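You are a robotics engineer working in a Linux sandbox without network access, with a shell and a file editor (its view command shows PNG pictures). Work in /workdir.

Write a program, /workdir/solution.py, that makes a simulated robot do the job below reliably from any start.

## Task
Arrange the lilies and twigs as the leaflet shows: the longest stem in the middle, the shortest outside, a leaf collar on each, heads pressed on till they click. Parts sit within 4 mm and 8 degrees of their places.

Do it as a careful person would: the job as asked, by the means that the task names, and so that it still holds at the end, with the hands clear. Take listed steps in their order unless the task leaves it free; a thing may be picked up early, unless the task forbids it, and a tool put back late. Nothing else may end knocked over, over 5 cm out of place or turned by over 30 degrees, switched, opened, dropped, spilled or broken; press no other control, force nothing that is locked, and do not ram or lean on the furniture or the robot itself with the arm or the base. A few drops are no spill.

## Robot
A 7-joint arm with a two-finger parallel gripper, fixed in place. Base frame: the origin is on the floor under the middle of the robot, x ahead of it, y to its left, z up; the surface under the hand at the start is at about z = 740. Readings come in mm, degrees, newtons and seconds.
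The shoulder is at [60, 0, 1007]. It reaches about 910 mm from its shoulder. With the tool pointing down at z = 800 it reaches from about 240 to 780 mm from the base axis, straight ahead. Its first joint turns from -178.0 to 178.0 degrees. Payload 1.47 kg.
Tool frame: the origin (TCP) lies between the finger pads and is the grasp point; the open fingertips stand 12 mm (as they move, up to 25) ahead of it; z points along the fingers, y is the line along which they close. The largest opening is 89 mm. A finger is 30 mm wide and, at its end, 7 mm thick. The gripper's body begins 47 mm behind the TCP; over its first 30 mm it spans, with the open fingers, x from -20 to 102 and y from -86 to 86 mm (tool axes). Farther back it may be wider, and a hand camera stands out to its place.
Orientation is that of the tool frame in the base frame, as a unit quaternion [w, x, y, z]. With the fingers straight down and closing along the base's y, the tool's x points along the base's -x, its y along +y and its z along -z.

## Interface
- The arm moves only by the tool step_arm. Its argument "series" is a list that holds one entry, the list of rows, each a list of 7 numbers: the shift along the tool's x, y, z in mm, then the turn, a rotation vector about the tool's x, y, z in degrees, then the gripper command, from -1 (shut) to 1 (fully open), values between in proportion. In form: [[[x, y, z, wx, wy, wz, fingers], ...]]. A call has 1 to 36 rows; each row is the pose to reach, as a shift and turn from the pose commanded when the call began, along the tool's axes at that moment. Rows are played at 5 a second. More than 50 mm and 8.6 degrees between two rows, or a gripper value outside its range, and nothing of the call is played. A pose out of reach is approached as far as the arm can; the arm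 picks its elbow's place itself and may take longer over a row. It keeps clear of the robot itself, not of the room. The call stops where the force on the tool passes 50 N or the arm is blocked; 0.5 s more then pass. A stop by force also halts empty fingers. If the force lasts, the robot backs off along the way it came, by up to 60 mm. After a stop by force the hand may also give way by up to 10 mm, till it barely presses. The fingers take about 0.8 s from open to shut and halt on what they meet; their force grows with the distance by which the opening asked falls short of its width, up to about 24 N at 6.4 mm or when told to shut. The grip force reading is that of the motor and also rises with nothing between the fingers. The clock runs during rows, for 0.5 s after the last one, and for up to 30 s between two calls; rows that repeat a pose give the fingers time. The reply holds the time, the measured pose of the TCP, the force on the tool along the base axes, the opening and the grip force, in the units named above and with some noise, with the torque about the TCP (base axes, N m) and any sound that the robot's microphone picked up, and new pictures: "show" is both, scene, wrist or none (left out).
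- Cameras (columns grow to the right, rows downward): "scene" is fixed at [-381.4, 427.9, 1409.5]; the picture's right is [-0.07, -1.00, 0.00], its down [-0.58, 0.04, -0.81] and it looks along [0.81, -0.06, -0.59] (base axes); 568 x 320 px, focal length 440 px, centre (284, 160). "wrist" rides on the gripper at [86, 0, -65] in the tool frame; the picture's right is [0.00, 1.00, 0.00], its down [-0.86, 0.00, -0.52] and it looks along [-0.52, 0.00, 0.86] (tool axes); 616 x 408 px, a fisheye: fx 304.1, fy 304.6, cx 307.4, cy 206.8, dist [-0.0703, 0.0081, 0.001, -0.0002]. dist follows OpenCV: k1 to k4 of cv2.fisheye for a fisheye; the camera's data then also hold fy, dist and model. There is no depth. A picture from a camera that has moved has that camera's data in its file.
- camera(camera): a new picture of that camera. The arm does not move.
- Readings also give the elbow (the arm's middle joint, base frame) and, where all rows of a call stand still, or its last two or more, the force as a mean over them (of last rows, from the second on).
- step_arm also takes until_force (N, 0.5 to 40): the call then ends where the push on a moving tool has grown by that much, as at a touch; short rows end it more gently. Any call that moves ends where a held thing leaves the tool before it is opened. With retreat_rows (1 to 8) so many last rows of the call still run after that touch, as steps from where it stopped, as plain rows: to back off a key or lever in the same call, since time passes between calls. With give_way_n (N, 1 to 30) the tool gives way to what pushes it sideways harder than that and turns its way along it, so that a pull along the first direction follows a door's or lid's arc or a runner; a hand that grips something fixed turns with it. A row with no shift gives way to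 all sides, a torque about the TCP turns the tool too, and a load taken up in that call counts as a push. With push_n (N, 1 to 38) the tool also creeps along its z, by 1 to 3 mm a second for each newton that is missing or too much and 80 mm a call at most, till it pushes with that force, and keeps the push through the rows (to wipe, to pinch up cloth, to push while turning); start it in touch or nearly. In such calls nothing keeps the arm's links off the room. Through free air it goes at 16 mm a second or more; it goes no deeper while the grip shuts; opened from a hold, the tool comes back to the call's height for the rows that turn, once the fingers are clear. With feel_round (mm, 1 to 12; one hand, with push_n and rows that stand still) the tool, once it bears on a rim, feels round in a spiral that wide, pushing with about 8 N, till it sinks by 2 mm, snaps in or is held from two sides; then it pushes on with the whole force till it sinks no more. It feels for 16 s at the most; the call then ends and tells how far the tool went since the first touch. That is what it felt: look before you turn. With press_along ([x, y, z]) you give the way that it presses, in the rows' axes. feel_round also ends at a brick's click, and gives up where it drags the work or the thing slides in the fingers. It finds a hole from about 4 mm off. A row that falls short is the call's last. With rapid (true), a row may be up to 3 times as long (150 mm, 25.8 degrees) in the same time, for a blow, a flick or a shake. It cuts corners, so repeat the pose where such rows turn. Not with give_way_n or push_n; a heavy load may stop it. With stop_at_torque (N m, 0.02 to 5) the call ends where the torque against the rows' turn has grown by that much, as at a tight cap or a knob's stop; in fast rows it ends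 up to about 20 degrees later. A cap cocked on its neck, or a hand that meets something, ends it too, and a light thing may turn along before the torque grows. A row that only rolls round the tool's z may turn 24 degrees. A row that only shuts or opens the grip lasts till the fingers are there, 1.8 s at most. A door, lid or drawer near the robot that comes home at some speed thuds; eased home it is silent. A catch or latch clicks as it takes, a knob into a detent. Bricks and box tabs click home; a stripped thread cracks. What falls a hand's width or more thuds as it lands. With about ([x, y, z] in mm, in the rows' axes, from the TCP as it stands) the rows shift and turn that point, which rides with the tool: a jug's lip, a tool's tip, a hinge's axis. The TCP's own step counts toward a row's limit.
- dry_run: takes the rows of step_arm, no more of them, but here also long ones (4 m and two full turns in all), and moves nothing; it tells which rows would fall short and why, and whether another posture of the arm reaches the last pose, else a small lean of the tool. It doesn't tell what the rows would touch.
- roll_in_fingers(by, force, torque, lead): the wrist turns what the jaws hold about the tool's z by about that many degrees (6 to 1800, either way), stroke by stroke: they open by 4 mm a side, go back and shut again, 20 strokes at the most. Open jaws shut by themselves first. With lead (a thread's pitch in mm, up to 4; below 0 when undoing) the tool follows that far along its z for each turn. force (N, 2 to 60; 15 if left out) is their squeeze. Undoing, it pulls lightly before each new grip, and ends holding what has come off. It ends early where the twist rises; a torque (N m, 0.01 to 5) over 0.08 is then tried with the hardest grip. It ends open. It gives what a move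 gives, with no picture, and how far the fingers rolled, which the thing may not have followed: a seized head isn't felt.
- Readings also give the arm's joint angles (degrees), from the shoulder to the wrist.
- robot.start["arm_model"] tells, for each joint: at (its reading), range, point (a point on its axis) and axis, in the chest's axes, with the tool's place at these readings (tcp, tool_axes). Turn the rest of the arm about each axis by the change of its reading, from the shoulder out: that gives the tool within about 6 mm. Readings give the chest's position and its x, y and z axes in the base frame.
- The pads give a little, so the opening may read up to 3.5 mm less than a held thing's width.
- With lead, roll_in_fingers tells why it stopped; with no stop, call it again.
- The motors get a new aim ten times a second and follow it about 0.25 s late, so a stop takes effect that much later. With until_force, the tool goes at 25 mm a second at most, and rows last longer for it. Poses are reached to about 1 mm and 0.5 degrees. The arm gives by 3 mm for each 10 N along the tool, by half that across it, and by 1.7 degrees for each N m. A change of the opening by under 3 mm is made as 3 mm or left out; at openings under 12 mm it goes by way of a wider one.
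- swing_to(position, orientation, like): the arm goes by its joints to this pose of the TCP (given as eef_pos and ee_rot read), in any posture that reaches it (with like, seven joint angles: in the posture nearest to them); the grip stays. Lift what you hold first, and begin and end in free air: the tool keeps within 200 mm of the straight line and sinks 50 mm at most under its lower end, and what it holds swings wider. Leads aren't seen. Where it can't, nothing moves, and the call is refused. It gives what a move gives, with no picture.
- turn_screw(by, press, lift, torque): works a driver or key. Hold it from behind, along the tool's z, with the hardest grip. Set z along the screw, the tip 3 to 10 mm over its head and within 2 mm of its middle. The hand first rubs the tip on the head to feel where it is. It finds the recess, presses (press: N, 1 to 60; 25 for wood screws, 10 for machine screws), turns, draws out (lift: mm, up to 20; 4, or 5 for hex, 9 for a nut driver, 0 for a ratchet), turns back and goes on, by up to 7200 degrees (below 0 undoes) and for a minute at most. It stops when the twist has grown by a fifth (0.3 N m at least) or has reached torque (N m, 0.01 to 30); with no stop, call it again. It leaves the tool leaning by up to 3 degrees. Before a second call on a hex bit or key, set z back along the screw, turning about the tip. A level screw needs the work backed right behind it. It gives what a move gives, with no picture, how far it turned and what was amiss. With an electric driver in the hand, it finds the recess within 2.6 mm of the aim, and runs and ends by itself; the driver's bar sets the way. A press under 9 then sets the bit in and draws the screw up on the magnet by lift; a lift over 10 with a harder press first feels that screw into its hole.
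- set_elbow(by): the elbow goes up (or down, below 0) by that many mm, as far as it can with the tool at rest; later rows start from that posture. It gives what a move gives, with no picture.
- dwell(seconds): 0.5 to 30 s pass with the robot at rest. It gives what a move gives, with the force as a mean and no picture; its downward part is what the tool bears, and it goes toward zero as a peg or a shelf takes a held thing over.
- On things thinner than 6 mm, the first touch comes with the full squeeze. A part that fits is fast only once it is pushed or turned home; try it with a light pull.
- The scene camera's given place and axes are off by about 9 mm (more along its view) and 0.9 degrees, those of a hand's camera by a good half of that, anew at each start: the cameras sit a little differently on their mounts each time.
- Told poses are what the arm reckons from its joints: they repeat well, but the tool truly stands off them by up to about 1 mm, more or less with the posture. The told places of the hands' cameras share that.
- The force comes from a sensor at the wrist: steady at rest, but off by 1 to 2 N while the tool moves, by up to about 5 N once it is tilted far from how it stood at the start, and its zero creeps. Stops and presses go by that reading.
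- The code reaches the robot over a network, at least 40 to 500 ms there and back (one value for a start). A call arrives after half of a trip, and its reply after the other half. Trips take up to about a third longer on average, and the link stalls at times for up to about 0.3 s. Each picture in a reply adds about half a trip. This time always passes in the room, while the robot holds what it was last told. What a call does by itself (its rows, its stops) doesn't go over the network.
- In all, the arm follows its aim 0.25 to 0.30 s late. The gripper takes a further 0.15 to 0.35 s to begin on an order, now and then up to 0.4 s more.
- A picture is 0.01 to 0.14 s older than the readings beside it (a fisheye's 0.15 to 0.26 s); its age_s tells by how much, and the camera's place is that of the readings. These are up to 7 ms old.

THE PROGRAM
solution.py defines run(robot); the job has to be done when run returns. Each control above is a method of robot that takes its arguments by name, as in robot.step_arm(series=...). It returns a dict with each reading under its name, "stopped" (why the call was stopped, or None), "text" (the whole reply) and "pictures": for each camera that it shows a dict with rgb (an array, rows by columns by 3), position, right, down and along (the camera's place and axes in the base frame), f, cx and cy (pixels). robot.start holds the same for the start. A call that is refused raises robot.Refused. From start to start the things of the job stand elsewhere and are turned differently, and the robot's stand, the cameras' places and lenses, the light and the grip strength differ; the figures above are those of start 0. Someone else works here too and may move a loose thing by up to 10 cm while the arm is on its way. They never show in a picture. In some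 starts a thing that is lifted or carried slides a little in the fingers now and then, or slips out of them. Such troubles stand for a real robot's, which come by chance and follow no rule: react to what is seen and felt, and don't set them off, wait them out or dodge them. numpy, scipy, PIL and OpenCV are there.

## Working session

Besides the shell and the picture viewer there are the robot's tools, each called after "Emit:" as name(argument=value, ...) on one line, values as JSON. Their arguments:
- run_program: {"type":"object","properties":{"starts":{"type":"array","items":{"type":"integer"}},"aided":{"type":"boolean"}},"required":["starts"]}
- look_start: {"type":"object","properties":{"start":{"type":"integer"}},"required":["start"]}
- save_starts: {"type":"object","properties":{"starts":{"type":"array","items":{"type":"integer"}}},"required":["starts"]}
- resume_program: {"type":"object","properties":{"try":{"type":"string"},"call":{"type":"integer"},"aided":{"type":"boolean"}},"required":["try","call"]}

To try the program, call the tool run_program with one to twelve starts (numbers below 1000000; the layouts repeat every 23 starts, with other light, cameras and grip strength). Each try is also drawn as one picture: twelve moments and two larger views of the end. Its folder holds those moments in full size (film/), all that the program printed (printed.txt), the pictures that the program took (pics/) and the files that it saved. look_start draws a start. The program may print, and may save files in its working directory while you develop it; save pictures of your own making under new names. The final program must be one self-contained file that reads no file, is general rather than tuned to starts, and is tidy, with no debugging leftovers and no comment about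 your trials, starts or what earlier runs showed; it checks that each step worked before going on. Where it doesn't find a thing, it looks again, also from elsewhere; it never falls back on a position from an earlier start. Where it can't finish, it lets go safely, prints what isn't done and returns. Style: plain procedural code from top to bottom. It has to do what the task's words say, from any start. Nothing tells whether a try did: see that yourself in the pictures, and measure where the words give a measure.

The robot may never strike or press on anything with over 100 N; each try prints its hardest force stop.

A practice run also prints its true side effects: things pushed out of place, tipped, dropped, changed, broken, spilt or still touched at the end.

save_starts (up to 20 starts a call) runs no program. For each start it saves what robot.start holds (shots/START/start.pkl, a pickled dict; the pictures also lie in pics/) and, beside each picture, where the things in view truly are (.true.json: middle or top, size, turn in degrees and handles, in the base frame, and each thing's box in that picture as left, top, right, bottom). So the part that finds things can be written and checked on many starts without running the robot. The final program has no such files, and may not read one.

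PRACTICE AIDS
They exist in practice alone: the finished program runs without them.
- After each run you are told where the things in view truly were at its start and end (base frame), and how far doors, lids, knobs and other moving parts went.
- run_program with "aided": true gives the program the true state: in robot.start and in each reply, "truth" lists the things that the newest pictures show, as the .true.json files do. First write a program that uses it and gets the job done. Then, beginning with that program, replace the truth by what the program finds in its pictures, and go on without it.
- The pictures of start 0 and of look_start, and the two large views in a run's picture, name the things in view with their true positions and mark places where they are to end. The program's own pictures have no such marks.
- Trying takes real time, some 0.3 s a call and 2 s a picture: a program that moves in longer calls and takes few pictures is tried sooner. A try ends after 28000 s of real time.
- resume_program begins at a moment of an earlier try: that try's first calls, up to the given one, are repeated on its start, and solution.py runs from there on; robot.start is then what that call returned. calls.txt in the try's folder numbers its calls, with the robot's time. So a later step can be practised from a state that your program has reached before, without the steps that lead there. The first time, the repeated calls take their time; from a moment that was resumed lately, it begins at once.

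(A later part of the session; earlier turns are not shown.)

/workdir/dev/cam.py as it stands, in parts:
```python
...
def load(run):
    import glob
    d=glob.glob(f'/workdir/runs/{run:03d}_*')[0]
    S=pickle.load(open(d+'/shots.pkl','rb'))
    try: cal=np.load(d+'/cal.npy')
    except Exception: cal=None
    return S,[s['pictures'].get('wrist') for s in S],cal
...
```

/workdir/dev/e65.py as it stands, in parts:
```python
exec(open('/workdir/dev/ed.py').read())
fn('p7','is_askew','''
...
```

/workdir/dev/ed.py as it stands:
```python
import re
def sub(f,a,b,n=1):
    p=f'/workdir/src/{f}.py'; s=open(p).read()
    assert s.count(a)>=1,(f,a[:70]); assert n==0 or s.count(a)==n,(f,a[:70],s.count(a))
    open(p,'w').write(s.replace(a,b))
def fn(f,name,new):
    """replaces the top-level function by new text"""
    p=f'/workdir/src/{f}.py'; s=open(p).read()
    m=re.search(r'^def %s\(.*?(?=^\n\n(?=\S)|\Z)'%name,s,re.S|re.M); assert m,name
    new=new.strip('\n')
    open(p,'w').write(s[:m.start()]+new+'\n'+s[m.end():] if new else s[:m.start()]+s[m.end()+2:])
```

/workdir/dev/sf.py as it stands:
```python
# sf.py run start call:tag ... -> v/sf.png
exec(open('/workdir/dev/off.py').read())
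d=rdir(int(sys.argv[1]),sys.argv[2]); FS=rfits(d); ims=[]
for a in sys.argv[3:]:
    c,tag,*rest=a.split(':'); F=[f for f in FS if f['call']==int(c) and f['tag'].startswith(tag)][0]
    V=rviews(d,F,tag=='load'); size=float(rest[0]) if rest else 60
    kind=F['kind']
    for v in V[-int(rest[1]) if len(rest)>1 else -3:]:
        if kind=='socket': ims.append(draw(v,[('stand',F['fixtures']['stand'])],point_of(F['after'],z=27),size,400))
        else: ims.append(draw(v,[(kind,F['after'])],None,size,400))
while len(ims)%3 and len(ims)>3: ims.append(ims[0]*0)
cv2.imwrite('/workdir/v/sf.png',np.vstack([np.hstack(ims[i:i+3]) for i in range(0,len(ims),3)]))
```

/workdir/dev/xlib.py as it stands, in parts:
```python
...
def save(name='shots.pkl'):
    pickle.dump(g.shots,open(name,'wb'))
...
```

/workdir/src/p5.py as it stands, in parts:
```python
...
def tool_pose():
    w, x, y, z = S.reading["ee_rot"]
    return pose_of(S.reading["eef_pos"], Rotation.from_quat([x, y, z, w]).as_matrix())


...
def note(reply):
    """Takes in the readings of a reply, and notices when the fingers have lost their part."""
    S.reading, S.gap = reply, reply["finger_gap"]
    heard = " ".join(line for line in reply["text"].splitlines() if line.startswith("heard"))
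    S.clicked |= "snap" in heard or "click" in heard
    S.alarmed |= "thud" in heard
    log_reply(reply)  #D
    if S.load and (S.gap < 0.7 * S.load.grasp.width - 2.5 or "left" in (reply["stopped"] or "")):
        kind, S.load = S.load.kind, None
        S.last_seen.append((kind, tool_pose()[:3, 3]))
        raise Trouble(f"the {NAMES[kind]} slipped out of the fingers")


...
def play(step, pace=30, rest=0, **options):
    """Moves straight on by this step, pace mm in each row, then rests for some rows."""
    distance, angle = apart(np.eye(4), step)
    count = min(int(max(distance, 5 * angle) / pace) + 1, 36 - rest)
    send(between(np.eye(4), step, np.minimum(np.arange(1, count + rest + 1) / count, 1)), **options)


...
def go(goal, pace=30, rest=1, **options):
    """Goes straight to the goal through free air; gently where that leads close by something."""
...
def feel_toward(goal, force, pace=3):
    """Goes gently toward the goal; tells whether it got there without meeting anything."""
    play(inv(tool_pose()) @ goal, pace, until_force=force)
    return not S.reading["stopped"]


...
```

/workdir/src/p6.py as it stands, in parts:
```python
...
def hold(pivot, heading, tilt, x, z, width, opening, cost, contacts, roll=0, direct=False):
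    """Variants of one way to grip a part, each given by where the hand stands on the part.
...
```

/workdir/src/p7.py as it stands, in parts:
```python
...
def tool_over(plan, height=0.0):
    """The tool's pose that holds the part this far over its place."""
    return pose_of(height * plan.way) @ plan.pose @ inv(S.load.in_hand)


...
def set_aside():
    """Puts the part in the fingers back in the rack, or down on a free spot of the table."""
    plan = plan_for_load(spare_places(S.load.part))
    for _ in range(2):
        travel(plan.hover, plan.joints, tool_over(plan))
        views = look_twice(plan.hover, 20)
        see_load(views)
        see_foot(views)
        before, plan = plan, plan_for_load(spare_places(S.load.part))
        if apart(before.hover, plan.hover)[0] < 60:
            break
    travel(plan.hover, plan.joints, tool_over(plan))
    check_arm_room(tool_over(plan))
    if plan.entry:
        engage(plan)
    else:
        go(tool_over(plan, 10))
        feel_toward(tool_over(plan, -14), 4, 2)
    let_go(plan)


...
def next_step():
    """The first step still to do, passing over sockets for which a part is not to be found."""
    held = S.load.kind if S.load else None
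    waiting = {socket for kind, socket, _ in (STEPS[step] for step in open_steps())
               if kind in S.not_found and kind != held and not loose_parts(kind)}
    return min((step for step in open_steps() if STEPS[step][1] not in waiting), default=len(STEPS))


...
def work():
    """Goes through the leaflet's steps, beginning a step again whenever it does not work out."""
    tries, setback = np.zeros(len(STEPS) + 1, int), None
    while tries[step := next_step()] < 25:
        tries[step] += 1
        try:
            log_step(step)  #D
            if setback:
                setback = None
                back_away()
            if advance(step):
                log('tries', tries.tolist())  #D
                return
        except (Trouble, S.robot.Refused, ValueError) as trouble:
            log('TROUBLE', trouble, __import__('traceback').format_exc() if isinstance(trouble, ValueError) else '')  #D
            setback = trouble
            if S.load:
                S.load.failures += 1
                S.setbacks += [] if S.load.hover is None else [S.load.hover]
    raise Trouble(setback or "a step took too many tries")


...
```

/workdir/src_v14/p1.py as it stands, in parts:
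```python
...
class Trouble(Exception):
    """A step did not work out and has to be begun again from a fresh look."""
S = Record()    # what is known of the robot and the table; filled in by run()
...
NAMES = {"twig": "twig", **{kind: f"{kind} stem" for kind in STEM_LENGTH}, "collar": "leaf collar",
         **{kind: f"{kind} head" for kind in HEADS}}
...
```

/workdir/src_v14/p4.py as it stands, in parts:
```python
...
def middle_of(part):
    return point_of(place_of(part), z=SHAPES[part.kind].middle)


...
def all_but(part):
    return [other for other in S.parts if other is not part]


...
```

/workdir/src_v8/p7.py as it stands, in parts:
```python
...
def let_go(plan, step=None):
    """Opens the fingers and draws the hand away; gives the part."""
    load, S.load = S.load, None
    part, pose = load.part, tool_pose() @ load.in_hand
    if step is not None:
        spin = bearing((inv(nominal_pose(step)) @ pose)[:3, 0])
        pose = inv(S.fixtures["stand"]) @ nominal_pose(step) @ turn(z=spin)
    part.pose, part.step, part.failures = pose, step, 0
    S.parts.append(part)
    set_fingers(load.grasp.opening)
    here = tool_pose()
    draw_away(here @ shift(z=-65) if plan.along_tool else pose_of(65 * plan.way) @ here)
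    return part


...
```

View /workdir/runs/046_start236/film.png

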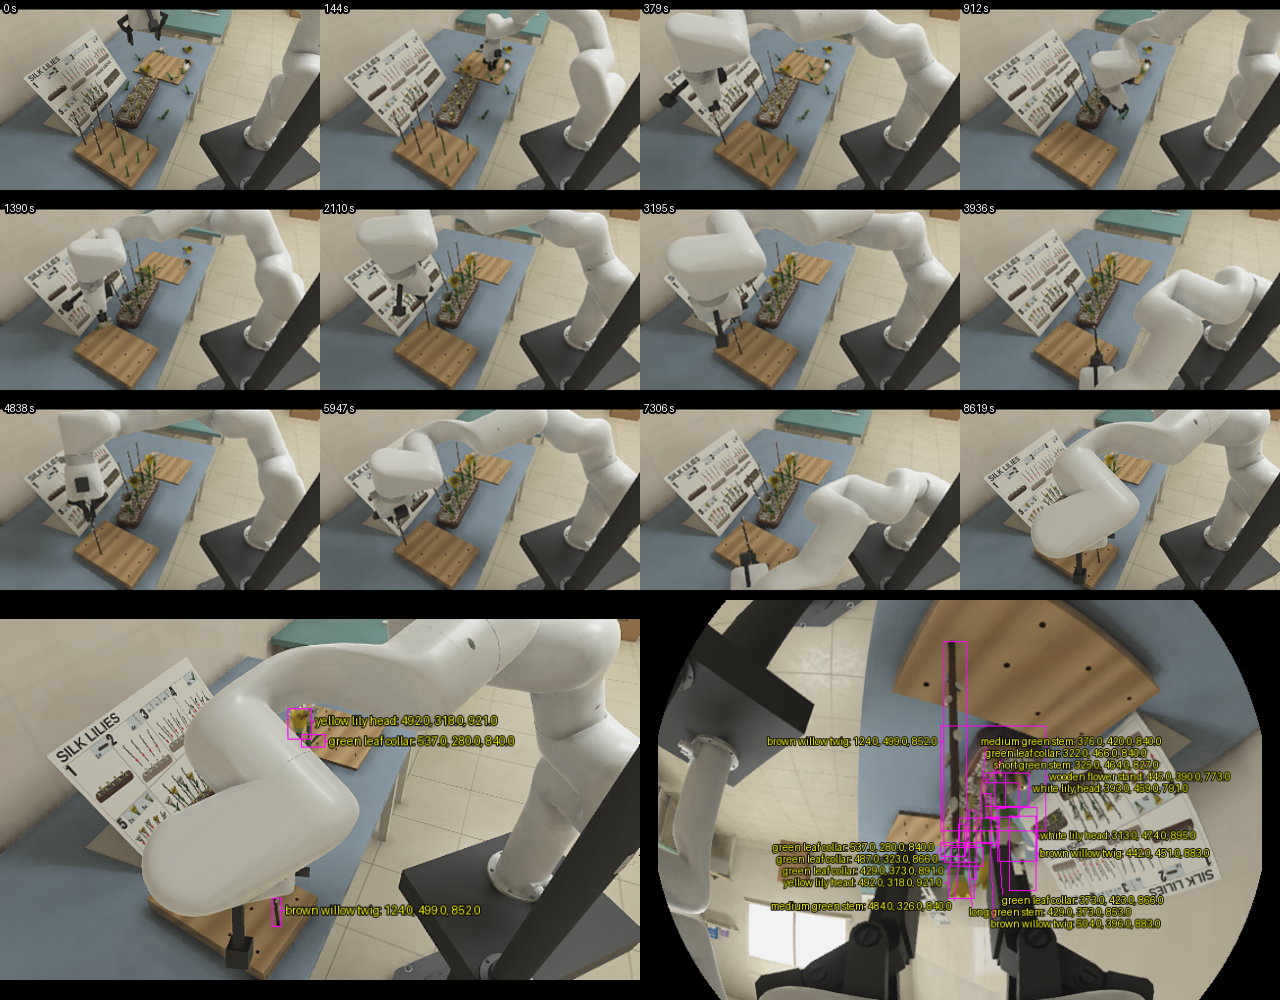

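```bash
cd /workdir; sed -n 325,378p runs/046_start236/log.txt | cut -c1-170; echo ...; sed -n 457,616p runs/046_start236/log.txt | grep -v -E "fit (stand|load|foot|part twig)|socket|^hub" | cut -c1-150 | head -120
```

```text
=== step 15 [('white', 4, 0)] call 455 t 1269 real 1039
plan white [643.1  29.3 767.2] n 2 (array([ 61.5,  56. , -45. ,   0. ,   0. ]), '25+9', array([  7.5,  11.4,   1.3, 130.9, -51.5,  21.9,  89.2]))
plan white [180.4 561.8 794.3] n 1 (array([ 61.5,  56. , -55. ,   0. ,   0. ]), '22+10', array([ 78.5,   5.7,   0.2, 132.3,  -4.6,  23.6,  10.4]))
  fit part white #460 p167 d [ 1.7  1.8  0.6  0.5  0.4 -3.2] score 0.83 
plan white [182.3 560.4 793.6] n 1 (array([ 61.5,  56. , -55. ,   0. ,   0. ]), '28+10', array([ 77.7,   5.2,   0. , 133.7,   2.5,  21.7,   4.9]))
  fit part white #463 p168 d [ 0.2  0.  -0.  -0.2 -0.2 -0.9] score 0.81 
plan white [182.4 560.3 793.6] n 1 (array([ 61.5,  56. , -55. ,   0. ,   0. ]), '23+10', array([ 77.4,   5.3,   0.1, 133.5,   4.8,  22.1,   3. ]))
gap 56.1 56 [-0.  -0.2 -0.2  0.  -0.1  0. ]
  call 467 stopped in row 8: the held thing left the tool; the commanded pose is now the measured one []
TROUBLE the white head slipped out of the fingers 
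=== step 15 [('white', 4, 0)] call 467 t 1299 real 1054
  found white lying [189.8 318.9 770. ] 0.45 [-0.8  0.4  0.4]
plan white [643.1  29.3 767.2] n 2 (array([ 61.5,  56. , -45. ,   0. ,   0. ]), '25+9', array([  7.5,  11.4,   1.3, 130.9, -51.5,  21.9,  89.2]))
plan white [213.3 309.8 769.3] n 1 (array([ 61.5,  49.6, -45. ,   0. ,   0. ]), '33+9', array([ 79.5,   9.1,   3. , 126.6, -18.4,  68.9, 109.8]))
TROUBLE there was something between the fingers 
=== step 15 [('white', 4, 0)] call 473 t 1312 real 1063
plan white [643.1  29.3 767.2] n 2 (array([ 61.5,  56. , -45. ,   0. ,   0. ]), '25+9', array([  7.5,  11.4,   1.3, 130.9, -51.5,  21.9,  89.2]))
plan white [213.3 309.8 769.3] n 1 (array([ 61.5,  49.6, -45. ,   0. ,   0. ]), '33+9', array([ 79.5,   9.1,   3. , 126.6, -18.4,  68.9, 109.8]))
TROUBLE there was something between the fingers 
=== step 15 [('white', 4, 0)] call 476 t 1318 real 1067
plan white [643.1  29.3 767.2] n 2 (array([ 61.5,  56. , -45. ,   0. ,   0. ]), '25+9', array([  7.5,  11.4,   1.3, 130.9, -51.5,  21.9,  89.2]))
plan white [213.3 309.8 769.3] n 1 (array([ 61.5,  49.6, -45. ,   0. ,   0. ]), '33+9', array([ 79.5,   9.1,   3. , 126.6, -18.4,  68.9, 109.8]))
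TROUBLE there was something between the fingers 
=== step 15 [('white', 4, 0)] call 479 t 1324 real 1071
plan white [643.1  29.3 767.2] n 2 (array([ 61.5,  56. , -45. ,   0. ,   0. ]), '25+9', array([  7.5,  11.4,   1.3, 130.9, -51.5,  21.9,  89.2]))
plan white [213.3 309.8 769.3] n 1 (array([ 61.5,  49.6, -45. ,   0. ,   0. ]), '33+9', array([ 79.5,   9.1,   3. , 126.6, -18.4,  68.9, 109.8]))
TROUBLE there was something between the fingers 
=== step 15 [('white', 4, 0)] call 482 t 1331 real 1075
plan white [213.3 309.8 769.3] n 1 (array([ 61.5,  49.6, -45. ,   0. ,   0. ]), '33+9', array([ 79.5,   9.1,   3. , 126.6, -18.4,  68.9, 109.8]))
gone white [213.3 309.8 769.3]
  found white lying [332.3 425.8 794. ] 0.44 [-0.7  0.6  0.4]
TROUBLE the white head has been moved 
=== step 15 [('white', 4, 0)] call 487 t 1344 real 1086
plan white [340.7 405.4 790.7] n 4 (array([ 61.5,  56. , -45. ,   0. ,   0. ]), '60+72', array([  77.2,   11.7,   10.8,  138.8,  -83.4,   60.8, -120.5]))
gone white [340.7 405.4 790.7]
  found white lying [249.7 509.4 822. ] 0.72 [0.9 0.3 0.2]
  found white lying [339.7 614.4 786. ] 0.40 [-0.6 -0.6  0.5]
  found white lying [339.7 608.4 822. ] 0.51 [ 0.  -0.9  0.4]
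TROUBLE the white head has been moved 
=== step 15 [('white', 4, 0)] call 493 t 1369 real 1105
plan white [330.2 609.4 795.8] n 1 (array([ 61.5,  56. , -65. ,   0. ,   0. ]), '34+11', array([ 66.3,  37.3,  -0.2,  77.1,  -2.6,  65.3, -25.9]))
gone white [330.2 609.4 795.8]
  found white lying [437.2 455.4 806. ] 0.38 [-0.8  0.4  0.4]
  found white lying [368.2 482.4 822. ] 0.50 [-0.2  1.   0.1]
TROUBLE the white head has been moved 
=== step 15 [('white', 4, 0)] call 499 t 1390 real 1119
plan white [372.2 479.7 824.8] n 0 None
plan white [372.2 479.7 824.8] n 0 None
plan white [372.2 479.7 824.8] n 0 None
plan white [643.1  29.3 767.2] n 22 (array([ 61.5,  56. , -55. ,   0. ,   0. ]), '26+89', array([  9.6,  13. ,  -1.7, 126.1, -21.9,  26.6,  60.7]))
  call 502 stopped in row 10: the held thing left the tool; the commanded pose is now the measured one ['heard: thud']
TROUBLE the arm did not get where it was sent 
=== step 15 [('white', 4, 0)] call 502 t 1407 real 1135
  fit stand stand #509 p180 d [ 0.1 -0.3  0.   0.   0.   0.1] score 0.13 0.13 0.13 3.79 
...
=== step 18 [('white', 2, 0)] call 619 t 1734 real 1365
plan white [372.2 479.7 824.8] n 0 None
plan white [372.2 479.7 824.8] n 0 None
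plan white [372.2 479.7 824.8] n 0 None
  fit part white #630 p216 d [ 39.7   7.7  -1.9  -1.9 -17.2  22. ] score 0.12 
  found white lying [345.2 437.7 822. ] 0.42 [ 0.9 -0.4  0.1]
  found white lying [348.2 485.7 806. ] 0.38 [0.7 0.3 0.7]
  found white lying [378.2 494.7 822. ] 0.39 [-0.8  0.2  0.5]
  found white lying [366.2 461.7 822. ] 0.50 [0.1 0.  1. ]
  fit anew white #630 p216 d [ 33.7  21.5   3.   50.4 -67.5 -45.3] score 0.50 
plan twig [387.6 497.  880.9] n 1 (array([182. ,   6.7, -12. ,  -0. ,   0. ]), '25+5', array([  66. ,   38.1,    1.2,   50.6,  -16.8,   97.5, -115.6])
untwist [ 39.7  23.1  45.2  86.  -52.3  76.9  92.5] [ 42.2   1.4   0.7 109.3  36.6  55.7 -76.7]
plan twig [386.3 499.9 880.3] n 1 (array([182. ,   6.7, -12. ,  -0. ,   0. ]), '48+5', array([  67.3,   43.1,    1. ,   42.7,  -18.2,  102.2, -108.3])
plan twig [386.3 500.  880.2] n 1 (array([182. ,   6.7, -12. ,  -0. ,   0. ]), '43+5', array([  67.6,   44.8,    0.7,   39.8,  -18.2,  103.8, -106.2])
gap 6.9 6.7 [-0.8  0.8  0.2 -0.2 -0.1 -0. ]
TROUBLE there is no free way to the next place 
=== step 0 [('twig', 5, 0)] call 651 t 1825 real 1417
engage [-0.4  0. ] False height 31.4 of 30.0 [-0.5, -0.2, 1.1]
engage [-2.  0.] True height -0.5 of 30.0 [-0.3, 1.0, 2.1]
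=== step 0 [('twig', 5, 0)] call 666 t 1868 real 1444
plan white [359.9 455.4 816.5] n 0 None
plan twig [206.2 615.4 850.3] n 1 (array([182. ,   6.7,   0. ,   0. ,   0. ]), '11+20', array([ 75.7,  33.4,  -0.1,  62. ,   1.6,  84.2, -67.5]))
plan twig [206.7 615.4 850.7] n 1 (array([182. ,   6.7,   0. ,   0. ,   0. ]), '13+20', array([ 75.4,  33.3,  -0.1,  62.1,   1.9,  84.1, -67. ]))
plan twig [206.9 615.4 850.8] n 1 (array([182. ,   6.7,   0. ,   0. ,   0. ]), '14+20', array([ 75.6,  33.5,  -0.1,  61.7,   1.7,  84.4, -69.5]))
gap 6.9 6.7 [-0.   0.5 -0.2 -0.3 -0.1 -0. ]
TROUBLE there is no free way to the next place 
=== step 0 [('twig', 5, 0)] call 676 t 1889 real 1455
TROUBLE there is no free way to the next place 
=== step 0 [('twig', 5, 0)] call 677 t 1892 real 1458
TROUBLE there is no free way to the next place 
=== step 0 [('twig', 5, 0)] call 678 t 1896 real 1460
untwist [ 70.7  49.   20.   22.4 -14.2 109.2 -65.6] [69.1 20.3 -0.1 80.7  1.6 78.8 -4.7]
engage [-1.  0.] True height 0.6 of 30.0 [-0.6, 0.1, 3.9]
=== step 0 [('twig', 5, 0)] call 691 t 1926 real 1480
plan white [359.9 455.4 816.5] n 0 None
plan twig [206.3 616.3 851.4] n 1 (array([182. ,   6.7, -24. ,  -0. ,   0. ]), '37+9', array([63.7, 23.8,  0.8, 82.1, 26.2, 71.1, 93.7]))
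plan twig [201.7 613.5 850.8] n 1 (array([182. ,   6.7, -24. ,  -0. ,   0. ]), '58+9', array([ 65.6,  15.1,   1.1,  95.7,  26.1,  59.6, 100.3]))
plan twig [202.  613.2 850.8] n 1 (array([182. ,   6.7, -24. ,  -0. ,   0. ]), '67+9', array([ 71.1,   6.3,   0.4, 110. ,  19.8,  42.8, 133. ]))
plan twig [202.4 613.  850.8] n 1 (array([182. ,   6.7, -24. ,  -0. ,   0. ]), '41+9', array([ 71.8,   5.6,   0.3, 111.1,  18.2,  41.2, 137.6]))
gap 6.9 6.7 [ 0.8 -0.7 -0.4  0.2  0.1 -0.3]
engage [-1.  0.] True height 0.6 of 27.5 [-0.4, 0.4, 4.0]
  fit placed5 twig #718 p244 d [-0.1 -0.3  0.   0.4 -3.  -0. ] score 0.60 0.86 
=== step 18 [('white', 2, 0)] call 718 t 1996 real 1522
plan white [359.9 455.4 816.5] n 0 None
plan white [359.9 455.4 816.5] n 0 None
plan white [359.9 455.4 816.5] n 0 None
  fit part white #724 p248 d [  1.5  -0.6   8.2 -11.5  -3.  -11.3] score 0.16 
  found white lying [329.9 440.4 822. ] 0.64 [-0.5  0.8  0.2]
  fit anew white #724 p248 d [-36.9 -55.2  30.6 -54.5  63.2  72.3] score 0.64 
plan twig [386.6 499.4 880.5] n 1 (array([182. ,   6.7, -35. ,   3.4,   0. ]), '44+7', array([44.3, 36.6, -0.1, 56. , 25.1, 95.1, 92.3]))
plan twig [387.  499.3 880.9] n 1 (array([165. ,   6.7, -24. ,  -0. ,   0. ]), '78+7', array([  71.1,   22.6,   -0.3,   81.2,  -26.3,   76.9, -115. ])
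fixture doubt stand 0.21494007381549646 0.9656419529837251
plan twig [387.  499.4 880.5] n 1 (array([165. ,   6.7, -24. ,  -0. ,   0. ]), '55+7', array([  70.2,   20. ,   -0.3,   85.1,  -25.2,   73.3, -121.1])
plan twig [386.9 499.6 880.4] n 1 (array([165. ,   6.7, -24. ,  -0. ,   0. ]), '48+7', array([  70.1,   20. ,   -0.3,   85.2,  -25.2,   73.2, -121.1])
gap 6.9 6.7 [ 0.2 -0.3  0.1  0.4  0.2 -0.1]
engage [-1.  0.] True height -0.4 of 30.0 [-0.8, -0.1, 4.0]
plan white [348.8 414.6 826.6] n 0 None
plan twig [443.3 449.3 881.5] n 1 (array([182. ,   6.7,  12. ,   0. ,   0. ]), '20+2', array([52.6, 22.4,  0.2, 74.4, -5.2, 80.4,  8.1]))
gone white [348.8 414.6 826.6]
  found white lying [367.3 454.3 822. ] 0.40 [-0.3  0.9  0.2]
  found white lying [502.3 283.3 794. ] 0.48 [-0.6  0.5  0.6]
  found white lying [394.3 385.3 806. ] 0.44 [-0.3  0.9  0.3]
  found twig lying [440.3 440.3 781. ] 0.36 [ 0.7 -0.7 -0.2]
  found twig lying [437.3 419.3 781. ] 0.44 [ 0.7 -0.7 -0.2]
  found twig lying [416.3 431.3 781. ] 0.69 [0.9 0.5 0.1]
  found twig lying [410.3 443.3 781. ] 0.47 [-0.7 -0.7  0.2]
  found twig lying [428.3 455.3 781. ] 0.37 [ 0.7 -0.7 -0.3]
  found twig lying [446.3 455.3 781. ] 0.45 [-0.9 -0.5 -0. ]
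  found twig lying [440.3 404.3 781. ] 0.42 [ 1.   0.2 -0.2]
  found twig lying [458.3 440.3 781. ] 0.50 [-0.9 -0.4  0.3]
  found twig lying [461.3 446.3 745. ] 0.33 [ 0.7 -0.6  0.2]
  found twig leaning [443.3 446.3 790. ] 0.38 [ 0.4 -0.1  0.9]
  found twig leaning [437.3 431.3 790. ] 0.43 [0.1 0.2 1. ]
  found twig leaning [401.3 434.3 790. ] 0.38 [0.3 0.2 0.9]
  found twig leaning [410.3 446.3 790. ] 0.31 [0.4 0.2 0.9]
  found twig leaning [419.3 431.3 790. ] 0.47 [0.  0.3 1. ]
  found twig leaning [428.3 458.3 790. ] 0.34 [ 0.6 -0.2  0.8]
plan twig [443.5 450.7 881.1] n 1 (array([182. ,   6.7,  12. ,   0. ,   0. ]), '23+2', array([52.9, 22.2,  0.2, 74.9, -5.5, 79.9,  9.1]))
  found twig lying [437.5 432.7 781. ] 0.55 [-0.9 -0.5  0.2]
  found twig lying [437.5 417.7 781. ] 0.38 [-0.2 -0.9 -0.3]
  found twig lying [410.5 444.7 781. ] 0.50 [-0.7 -0.7 -0. ]
  found twig lying [452.5 435.7 781. ] 0.37 [-0.7  0.7  0.2]
  found twig lying [425.5 444.7 781. ] 0.35 [-0.9 -0.5  0.2]
  found twig lying [461.5 411.7 781. ] 0.37 [ 0.6 -0.8  0. ]
  found twig lying [419.5 456.7 781. ] 0.34 [ 0.8 -0.7  0. ]
  found twig lying [425.5 423.7 781. ] 0.57 [-0.9 -0.5 -0.1]
  found twig lying [449.5 453.7 781. ] 0.37 [-0.8 -0.5 -0. ]
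  found twig leaning [443.5 447.7 790. ] 0.30 [ 0.6 -0.2  0.8]
  found twig leaning [437.5 432.7 790. ] 0.40 [0.1 0.1 1. ]
  found twig leaning [401.5 435.7 790. ] 0.42 [0.2 0.1 1. ]
  found twig leaning [443.5 408.7 790. ] 0.38 [-0.8  0.   0.6]
  found twig leaning [410.5 447.7 790. ] 0.37 [-0.5 -0.5  0.7]
  found twig leaning [425.5 459.7 790. ] 0.39 [-0.5 -0.5  0.7]
plan twig [443.5 450.6 880.9] n 1 (array([182. ,   6.7,  12. ,   0. ,   0. ]), '22+2', array([52.8, 22.3,  0.2, 74.8, -5.4, 80. ,  8. ]))
gap 6.9 6.7 [ 0.5 -0.3 -0.4  0.3  0.1  0. ]
engage [-1.  0.] False height 31.9 of 30.0 [-0.5, 0.3, 1.4]
engage [-2.6  0. ] False height 32.0 of 30.0 [-0.4, 0.2, 1.1]
engage [0.6 0. ] False height 31.9 of 30.0 [-0.7, 0.2, 1.1]
engage [-1.8  1.4] False height 31.8 of 30.0 [-0.8, 0.3, 1.3]
engage [-1.8 -1.4] False height 0.0 of 30.0 [-0.8, 0.7, 1.6]
plan white [348.8 414.6 826.6] n 0 None
TROUBLE list.remove(x): x not in list Traceback (most recent call last):
  File "solution.py", line 2803, in work
    if advance(step):
       ~~~~~~~^^^^^^
  File "solution.py", line 2787, in advance
    fetch(step)
    ~~~~~^^^^^^
  File "solution.py", line 2745, in fetch
    return free_up(sorted(loose_parts(kind), key=lambda part: part.failures))
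  File "solution.py", line 2712, in free_up
    lose(parts[0])
    ~~~~^^^^^^^^^^
  File "solution.py", line 1092, in lose
    S.parts.remove(part)
    ~~~~~~~~~~~~~~^^^^^^
ValueError: list.remove(x): x not in list

=== step 0 [('twig', 5, 0)] call 797 t 2260 real 1704
plan white [411.8 383.2 796.3] n 0 None
```

```bash
cd /workdir; awk '$1>=464 && $1<=503' runs/046_start236/replies.txt | cut -c1-200; ls runs/046_start236/pics | grep -E "^(46|47|48|49|50)[0-9]_wrist.png" | tr '\n' ' '; sed -n '/^def take/,/^def see_placed/p' src/p7.py | grep -v '#D' | head -90; sed -n '/^def lose/,/^def /p' src/p4.py
```

```text
464 1291.7 [171.7, 515.7, 847.4] [-0.2, -0.4, 0.6] 68.3 0.0 [ 46.  13.  31. 132. -13.  18.  16.] None []
465 1294.8 [172.5, 527.6, 813.8] [0.0, -0.1, 0.3] 68.3 0.1 [ 51.  20.  25. 130. -20.  14.  22.] None []
466 1297.0 [172.5, 527.5, 813.8] [0.1, -0.1, 0.3] 56.1 28.3 [ 51.  20.  25. 130. -20.  14.  22.] None []
467 1298.9 [172.8, 526.9, 846.7] [-0.5, -0.1, 0.6] 44.9 0.1 [ 47.  15.  30. 129. -15.  19.  17.] stopped in row 8: the held thing left the tool; the commanded pose is now the measured one []
468 1301.7 [170.6, 511.9, 889.1] [-0.4, -0.2, 0.2] 29.7 27.5 [ 43.   7.  35. 131.  -4.  24.  10.] None []
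469 1303.4 [174.4, 531.2, 994.8] [-0.2, -0.2, 0.3] 29.7 27.9 [ 43.  -0.  36. 119.  -3.  41.   9.] None []
470 1305.2 [235.7, 510.3, 993.8] [-0.2, -0.1, 0.3] 29.7 28.0 [ 39.  -1.  32. 120.   2.  40.  -2.] None []
471 1307.4 [110.7, 552.5, 994.7] [-0.2, -0.2, 0.4] 29.7 27.6 [ 47.   3.  40. 116. -10.  42.  21.] None []
472 1310.1 [110.8, 552.5, 994.7] [-0.3, -0.1, 0.5] 29.7 17.6 [ 47.   3.  40. 116. -10.  42.  21.] None []
473 1311.6 [110.8, 552.4, 994.7] [0.0, -0.2, 0.3] 29.7 27.4 [ 47.   3.  40. 116. -10.  42.  21.] None []
474 1314.2 [106.1, 537.5, 1036.5] [-0.2, -0.2, 0.2] 29.7 27.4 [ 46.  -3.  40. 115.  -4.  48.  16.] None []
475 1316.2 [106.0, 537.6, 1036.4] [-0.2, -0.1, 0.4] 29.7 17.4 [ 46.  -3.  40. 115.  -4.  48.  16.] None []
476 1317.8 [106.0, 537.6, 1036.4] [-0.2, -0.2, 0.3] 29.7 27.7 [ 46.  -3.  40. 115.  -4.  48.  16.] None []
477 1320.5 [101.1, 523.3, 1079.3] [-0.1, -0.1, 0.4] 29.7 27.7 [ 47.  -8.  38. 112.   0.  55.  14.] None []
478 1322.8 [101.1, 523.3, 1078.8] [-0.3, -0.1, 0.3] 29.7 17.8 [ 47.  -8.  38. 112.   0.  55.  14.] None []
479 1324.3 [101.1, 523.3, 1078.8] [0.0, -0.2, 0.5] 29.7 27.5 [ 47.  -8.  38. 112.   0.  55.  14.] None []
480 1327.1 [96.9, 509.0, 1121.2] [0.2, -0.2, 0.1] 29.7 27.3 [ 47. -11.  37. 108.   3.  62.  12.] None []
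481 1329.2 [96.6, 508.8, 1121.0] [-0.3, 0.0, 0.4] 29.7 17.7 [ 47. -12.  37. 108.   3.  62.  12.] None []
482 1330.7 [96.6, 508.8, 1121.0] [-0.3, -0.1, 0.3] 29.0 26.8 [ 47. -12.  37. 108.   3.  62.  12.] None []
483 1333.5 [91.9, 493.9, 1163.5] [-0.3, -0.4, 0.8] 29.0 27.2 [ 47. -14.  36. 103.   4.  69.  10.] None []
484 1335.4 [91.8, 494.0, 1163.4] [-0.1, -0.2, 0.0] 29.0 17.2 [ 47. -14.  36. 103.   4.  69.  10.] None []
485 1340.4 [168.4, 354.6, 848.0] [-0.4, 0.0, 0.2] 29.0 16.9 [ 45.  12.  39. 126. -24.  71. 115.] None []
486 1341.9 [159.4, 327.3, 858.7] [0.0, -0.3, 0.0] 29.0 17.1 [ 43.   4.  40. 132. -20.  70. 112.] None []
487 1343.8 [180.7, 383.1, 836.7] [-0.4, -0.6, 0.2] 29.0 17.0 [ 46.  19.  38. 120. -28.  73. 117.] None []
488 1347.5 [169.4, 402.1, 877.6] [-0.4, -0.2, 0.5] 29.0 17.4 [ 48.  18.  39. 114. -26.  80. 116.] None []
489 1354.6 [222.1, 397.4, 858.1] [-0.5, -0.2, 0.4] 29.0 17.1 [ 44.  19.  45. 122. -50.  77.  37.] None []
490 1358.8 [247.7, 405.1, 854.6] [-0.3, -0.6, 0.2] 29.0 16.5 [ 40.  19.  50. 130. -71.  75. -42.] None []
491 1362.9 [247.7, 414.7, 846.0] [-0.2, -0.4, 0.4] 29.0 16.9 [  39.   18.   51.  139.  -89.   71. -120.] None []
492 1365.3 [230.8, 415.0, 818.2] [-0.4, -0.4, 0.2] 29.0 17.6 [  43.   24.   49.  138.  -91.   76. -115.] None []
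493 1369.3 [263.5, 415.0, 873.3] [-0.4, -0.3, 0.1] 29.0 17.4 [  34.   12.   53.  139.  -87.   66. -125.] None []
494 1373.7 [225.6, 409.1, 896.0] [-0.1, -0.4, 0.1] 29.0 16.9 [  36.    5.   56.  140.  -77.   66. -128.] None []
495 1375.8 [182.3, 403.3, 921.1] [-0.3, 0.0, 0.1] 29.0 17.5 [  39.   -3.   60.  140.  -66.   66. -132.] None []
496 1380.0 [227.7, 481.4, 908.4] [0.0, -0.2, 0.5] 29.0 16.5 [ 37.  20.  49. 110. -42.  69. -78.] None []
497 1384.1 [327.6, 582.5, 892.7] [-0.5, -0.1, 0.2] 29.0 16.9 [ 44.  41.  32.  77. -25.  68. -14.] None []
498 1386.5 [359.7, 583.3, 892.3] [-0.2, -0.1, 0.6] 29.0 17.1 [ 44.  45.  31.  70. -26.  71. -17.] None []
499 1390.5 [295.3, 580.6, 890.5] [-0.1, -0.1, 0.7] 29.0 17.5 [ 44.  39.  35.  81. -26.  67. -10.] None []
500 1394.1 [293.4, 581.5, 935.9] [-0.5, -0.1, 0.3] 29.0 16.9 [ 44.  37.  36.  77. -24.  73. -11.] None []
501 1404.0 [265.4, 523.9, 1025.0] [0.0, -0.1, 0.2] 29.0 17.4 [ 37.  21.  40.  86. -16.  79. -14.] None []
502 1406.7 [451.3, 396.9, 979.9] [-0.5, 0.0, 0.6] 25.1 0.1 [ 26.  14.  25. 100. -17.  63.  14.] stopped in row 10: the held thing left the tool; the commanded pose is now the measured one ['heard: thu
503 1409.5 [443.6, 398.6, 1024.4] [-0.4, -0.3, 0.7] 25.1 0.0 [ 26.  12.  26.  96. -15.  70.  13.] None []
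461_wrist.png 469_wrist.png 470_wrist.png 472_wrist.png 473_wrist.png 482_wrist.png 483_wrist.png 488_wrist.png 489_wrist.png 492_wrist.png 503_wrist.png 504_wrist.png def take(part, grasp, places):
    """Grips a part and lifts it clear."""
    grip(part, grasp, places)
    way = part.pose[:3, 2] if part.pose[2, 2] > 0.9 else UP
    height = 75 if over_fixture("stand", part.pose[None, :3, 3])[0] else 55
    if not feel_toward(pose_of(height * way) @ tool_pose(), 8, 5):
        raise Trouble(f"the {NAMES[part.kind]} caught on something")


def seen_from_hand(views):
    """The views in the tool's frame, with what may hide a rod in the fingers marked as unknown."""
    views = without(views, S.parts) if S.load.kind in RODS else views
    return [changed(view, told=S.camera) for view in views]


def see_load(views):
    """Measures how the part sits in the fingers; a rod that is seen end on cannot be measured.

    A head or a collar is told from its background by what the views have in common."""
    shape, before, pivot = SHAPES[S.load.kind], S.load.in_hand, S.load.grasp.pivot
    still = seen_from_hand(views)
    if S.load.kind not in RODS:
        still = [Record(lens=views[0].lens, told=S.camera, maps=np.min([v.maps for v in views], 0),
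                        known=np.min([v.known for v in views], 0))]
    elif unit((inv(before @ pivot) @ S.camera)[:3, 3])[2] > cos(15):
        return
    snug, slid = IN_HAND_SPREADS[SORTS[S.load.kind]]
    poses = [fit(shape, before, still, snug, pivot=pivot, trust=0.004),
             fit(shape, fit(shape, before, still, slid, band=3, pivot=pivot, trust=0.004), still,
                 snug, pivot=pivot, trust=0.002)]
    scores = [match(shape, pose, still)[0] for pose in poses]
    S.load.in_hand = poses[int(scores[1] > scores[0] + 0.05)]


def see_foot(views):
    """Measures how a twig that is held near its top has turned in the fingers, by its foot.

    That lies where its even shade, followed down the shaft, first changes in most of the views."""
    before, pivot = S.load.in_hand, S.load.grasp.pivot
    if S.load.kind != "twig" or pivot[2, 3] < 120:
        return
    views = seen_from_hand(views)
    eye = eye_of(views[0])
    side = np.sign((inv(before @ pivot) @ eye)[0, 3])
    trials = before @ pivot @ turn(y=side * np.linspace(3, -5.5, 69)) @ inv(pivot)
    edge = apply(pivot, vectors(2.5 * side, [-1, 0, 1], -pivot[2, 3]))
    pixels = to_pixels(views[0].lens, apply(inv(eye) @ trials, edge))
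    shades = np.array([(pixel_values(np.float32(view.lens["rgb"]), *pixels)
                        * pixel_values(view.known, *pixels)[..., None]).mean(1) for view in views])
    steps = norm(shades[:, 6:] - shades[:, :-6], axis=-1)
    steps = np.nansum(steps, 0) / np.maximum(np.isfinite(steps).sum(0), 2)
    peaks = find_peaks(steps, height=max(8, 0.22 * steps.max()))[0]
    if len(peaks):
        S.load.in_hand = trials[peaks[0] + 3]


# ---------------------------------------------------------------- checking what is in place

def parts_in(socket):
    return [part for part in S.parts if part.step is not None and STEPS[part.step][1] == socket]


def is_upright(socket):
    return SOCKETS[socket][2, 2] > cos(1)


def see_stand(views):
    """Measures the stand afresh by its sockets, if enough of them show well.

    It is sought near its known place first, and farther off if it does not show there."""
    shape, before, needed = SHAPES["sockets"], S.fixtures["stand"], 0.115
    if match(shape, before, views)[1] * len(views) < 0.8:
        return
    for spread in (0, 5, 14):
        pose = before
        if spread > 5:
            pose = fit(SHAPES["stand"], pose, views, (spread, spread, 0, 0, 0, 4), 10)
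        if spread:
            pose = fit(shape, pose, views, (5, 5, 0, 0, 0, 1.5), 8, band=3)
        pose = fit(shape, pose, views, (1.2, 1.2, 0, 0, 0, 0.3), 10, trust=0.003)
        score, seen = match(shape, pose, views)
        if score > needed + 0.003 * spread and seen * len(views) > 0.8:
            S.fixtures["stand"], needed = pose, score + 0.01
        if spread and needed > 0.16:
            break


def see_socket(socket, views):
    """Shifts the stand so that it fits best at this empty socket."""
    shape, before = SHAPES["socket"], S.fixtures["stand"] @ SOCKETS[socket]
def lose(part):
    S.parts.remove(part)
    S.last_seen.append((part.kind, middle_of(part)))


def missing(kind):
```

```bash
cd /workdir; sed -n '/^def grip/,/^def take/p;/^def let_go(/,/^def /p;/^def see_part/,/^def /p' src/p7.py | grep -v '#D'; python - <<'E'
from PIL import Image
import glob,re
fs=sorted(glob.glob('/workdir/runs/046_start236/pics/*_wrist.png'),key=lambda f:int(re.findall(r'(\d+)_wrist',f)[0]))
ns=[int(re.findall(r'(\d+)_wrist',f)[0]) for f in fs]
pick=[f for f,n in zip(fs,ns) if 620<=n<=632 or 719<=n<=726]
print([f[-13:] for f in pick])
sheet=Image.new('RGB',(616*2,408*2))
for k,f in enumerate(pick[:4]): sheet.paste(Image.open(f),(616*(k%2),408*(k//2)))
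sheet.save('/workdir/v/a.png')
E
```

```text
def see_part(part, views, spread):
    """Measures a loose part afresh; one that fits badly may have been turned over or aside."""
    others = all_but(part)
    clear = unconfused(views, part)
    if match(shape_at(part.kind, part.pose), part.pose, clear)[1] < 0.5:
        clear = views
    pose, score = refit(part.kind, part.pose, clear, spread, 2 * spread)
    if score < max(GOOD_MATCH[part.kind] + 0.15, SURE_MATCH[part.kind]) and part.step is None:
        known, S.parts = S.parts, others[:]
        find_parts(views, middle_of(part), 50)
        for found in S.parts[len(others):]:
            near = norm(middle_of(found) - middle_of(part)) < 45
            if found.kind == part.kind and near and found.score > score + 0.08:
                pose, score = found.pose, found.score
        S.parts = known
    latest, seen = match(shape_at(part.kind, pose), pose, clear[-1:])
    if score < FAIR_MATCH or seen > 0.25 and latest < POOR_MATCH:
        lose(part)
        raise Trouble(f"the {NAMES[part.kind]} is not where it was")
    part.pose = pose


def approach(part, grasp, places):
def grip(part, grasp, places):
    """Closes the fingers on a part, with a grasp that lets it be put at one of the places."""
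    part.failures += 1
    grasp = approach(part, grasp, places)
    part.tried.append(grasp.style)
    check_arm_room(grasp.tool)
    go(grasp.tool @ shift(z=-36))
    feel_toward(grasp.tool, 5)
    if apart(tool_pose(), grasp.tool)[0] > 4:
        raise Trouble(f"the fingers met something on their way to the {NAMES[part.kind]}")
    set_fingers(0)
    under = over = min(2.5 + 0.08 * grasp.width, 4)
    if places.direct and part.kind not in RODS:
        under, over = (2.2, over) if part.kind in HEADS else (under, 1.3)
    if not -under < S.gap - grasp.width < over:
        set_fingers(grasp.opening)
        raise Trouble(f"the fingers did not close on the {NAMES[part.kind]} as planned")
    S.parts.remove(part)
    short = (inv(tool_pose()) @ grasp.tool)[:3, 3] * [1, 0, 1]
    S.load = Record(kind=part.kind, part=part, grasp=grasp, in_hand=pose_of(short) @ grasp.in_hand,
                    gap=S.gap, direct=places.direct, failures=0, hover=None)


def take(part, grasp, places):
def let_go(plan, step=None):
    """Opens the fingers and draws the hand away; gives the part."""
    load, S.load, S.setbacks = S.load, None, []
    enter(load.part, tool_pose() @ load.in_hand, step)
    set_fingers(load.grasp.opening)
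    here = tool_pose()
    draw_away(here @ shift(z=-65) if plan.along_tool else pose_of(65 * plan.way) @ here)
    return load.part


def check_placed(part):
['620_wrist.png', '621_wrist.png', '624_wrist.png', '632_wrist.png', '719_wrist.png']
```

View /workdir/v/a.png

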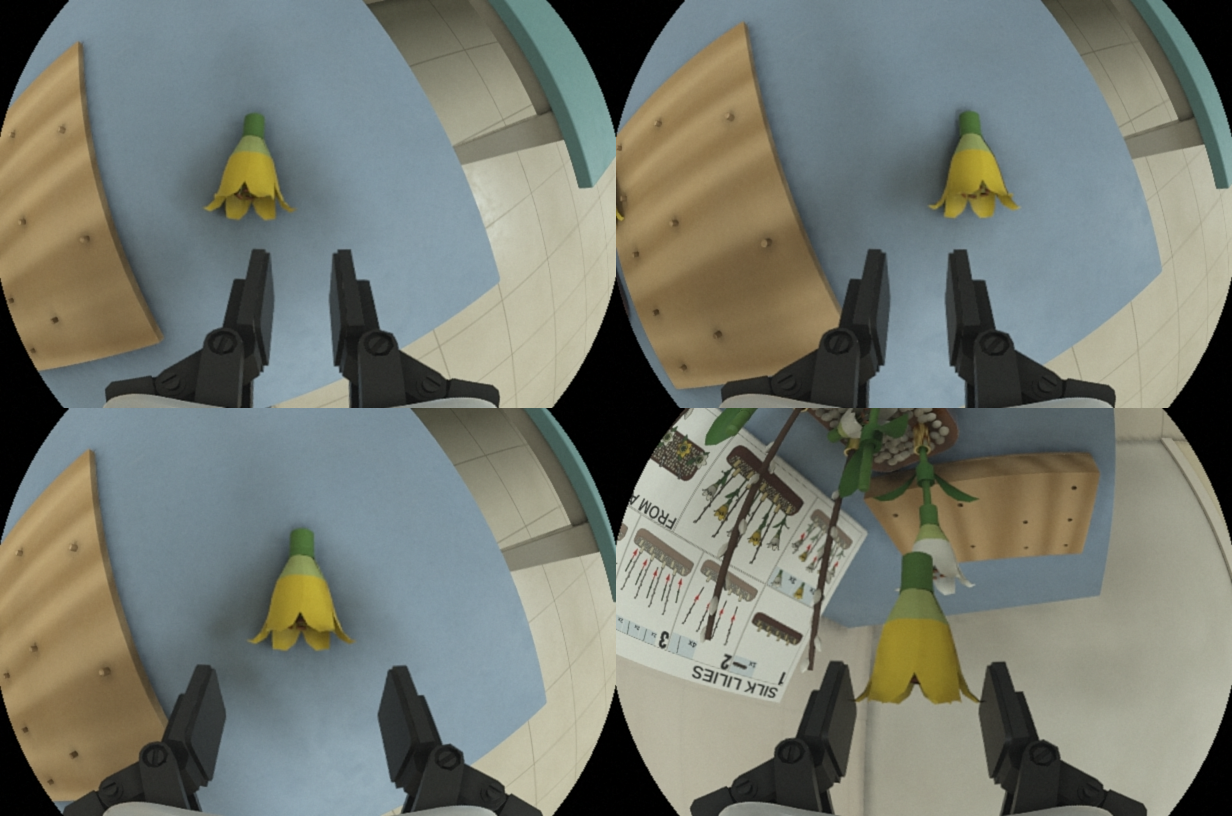

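```bash
cd /workdir; python - <<'E'
exec(open('/workdir/dev/ed.py').read())
sub('p5','''        kind, S.load = S.load.kind, None
        S.last_seen.append((kind, tool_pose()[:3, 3]))
        raise Trouble(f"the {NAMES[kind]} slipped out of the fingers")
''','''        load, S.load = S.load, None
        play(np.eye(4), rest=6)
        if S.gap > 1:
            load.grasp.width, load.direct, load.askew, S.load = S.gap, False, True, load
            raise Trouble(f"the {NAMES[load.kind]} slid in the fingers")
        S.last_seen.append((load.kind, tool_pose()[:3, 3]))
        raise Trouble(f"the {NAMES[load.kind]} slipped out of the fingers")
''')
sub('p5','''    """Takes in the readings of a reply, and notices when the fingers have lost their part."""''',
'''    """Takes in the readings of a reply, and notices when the fingers have lost their hold.

    Where they do not shut fully after that, the part still hangs between them somehow."""''')
sub('p7','''gap=S.gap, direct=places.direct, failures=0, hover=None)''','''gap=S.gap, direct=places.direct, askew=False, failures=0, hover=None)''')
sub('p7','''        go(tool_over(plan, 10))
        feel_toward(tool_over(plan, -14), 4, 2)
''','''        if not S.load.askew:
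            go(tool_over(plan, 10))
        feel_toward(tool_over(plan, -14), 4, 2)
''')
sub('p4','''    S.parts.remove(part)
    S.last_seen.append((part.kind, middle_of(part)))''','''    S.parts = all_but(part)
    S.last_seen.append((part.kind, middle_of(part)))''')
sub('p7','''    while tries[step := next_step()] < 25:''','''    while tries[step := next_step()] < 25 and S.reading["t"] < PATIENCE:''')
sub('p7','''"a step took too many tries"''','''"the job took too many tries"''')
E
grep -n "MOST_TURNS =" -B3 -A3 src/*.py; grep -n "def all_but" -A3 src/*.py; grep -n "S.load.gap\|load\.gap" src/*.py; grep -n "S.parts\b.*=\|= S.parts" src/*.py | grep -v "#D" | cut -c1-140; python dev/sf.py 46 236 630:anew:200 724:anew:200 >/dev/null 2>&1; ls -la v/sf.png; python - <<'E'
from PIL import Image
import glob,re,json
fs=sorted(glob.glob('/workdir/runs/046_start236/pics/*_wrist.png'),key=lambda f:int(re.findall(r'(\d+)_wrist',f)[0]))
print(len(fs),[f[-14:-10] for f in fs[212:222]],[f[-14:-10] for f in fs[244:252]])
E
```

```text
src/p7.py-459-
src/p7.py-460-# ---------------------------------------------------------------- straightening a lily
src/p7.py-461-
src/p7.py:462:MOST_TURNS = 5    # how often a head or a collar is put right at most
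src/p7.py-463-
src/p7.py-464-
src/p7.py-465-def see_from(hover, part):
src/p4.py:142:def all_but(part):
src/p4.py-143-    return [other for other in S.parts if other is not part]
src/p4.py-144-
src/p4.py-145-
src/p7.py:369:    return S.gap < S.load.gap - 0.5
src/p4.py:285:    return [part for part in S.parts if part.step is None and part.kind == kind]
src/p4.py:289:    S.parts = all_but(part)
src/p4.py:294:    known = S.parts + [S.load] * bool(S.load)
src/p7.py:21:        known, S.parts = S.parts, others[:]
src/p7.py:28:        S.parts = known
src/p7.py:154:    return [part for part in S.parts if part.step is not None and STEPS[part.step][1] == socket]
src/p7.py:626:    known, now = S.parts, effort(direct=False)
src/p7.py:627:    S.parts = known + arranged((*RODS, "collar", *HEADS * (part.kind in HEADS)))
src/p7.py:629:    S.parts = known
src/p7.py:664:    return sorted(filter(is_askew, S.parts), key=lambda part: -part.step)
src/p7.py:744:    S.table, S.fixtures, S.parts, S.last_seen, S.setbacks = 740, {}, [], [], []
-rw-r--r-- 1 agent agent 1542276 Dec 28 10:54 v/sf.png
889 ['/679', '/685', '/686', '/689', '/690', '/693', '/694', '/700', '/701', '/704'] ['/780', '/783', '/784', '/786', '/787', '/789', '/790', '/792']
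```

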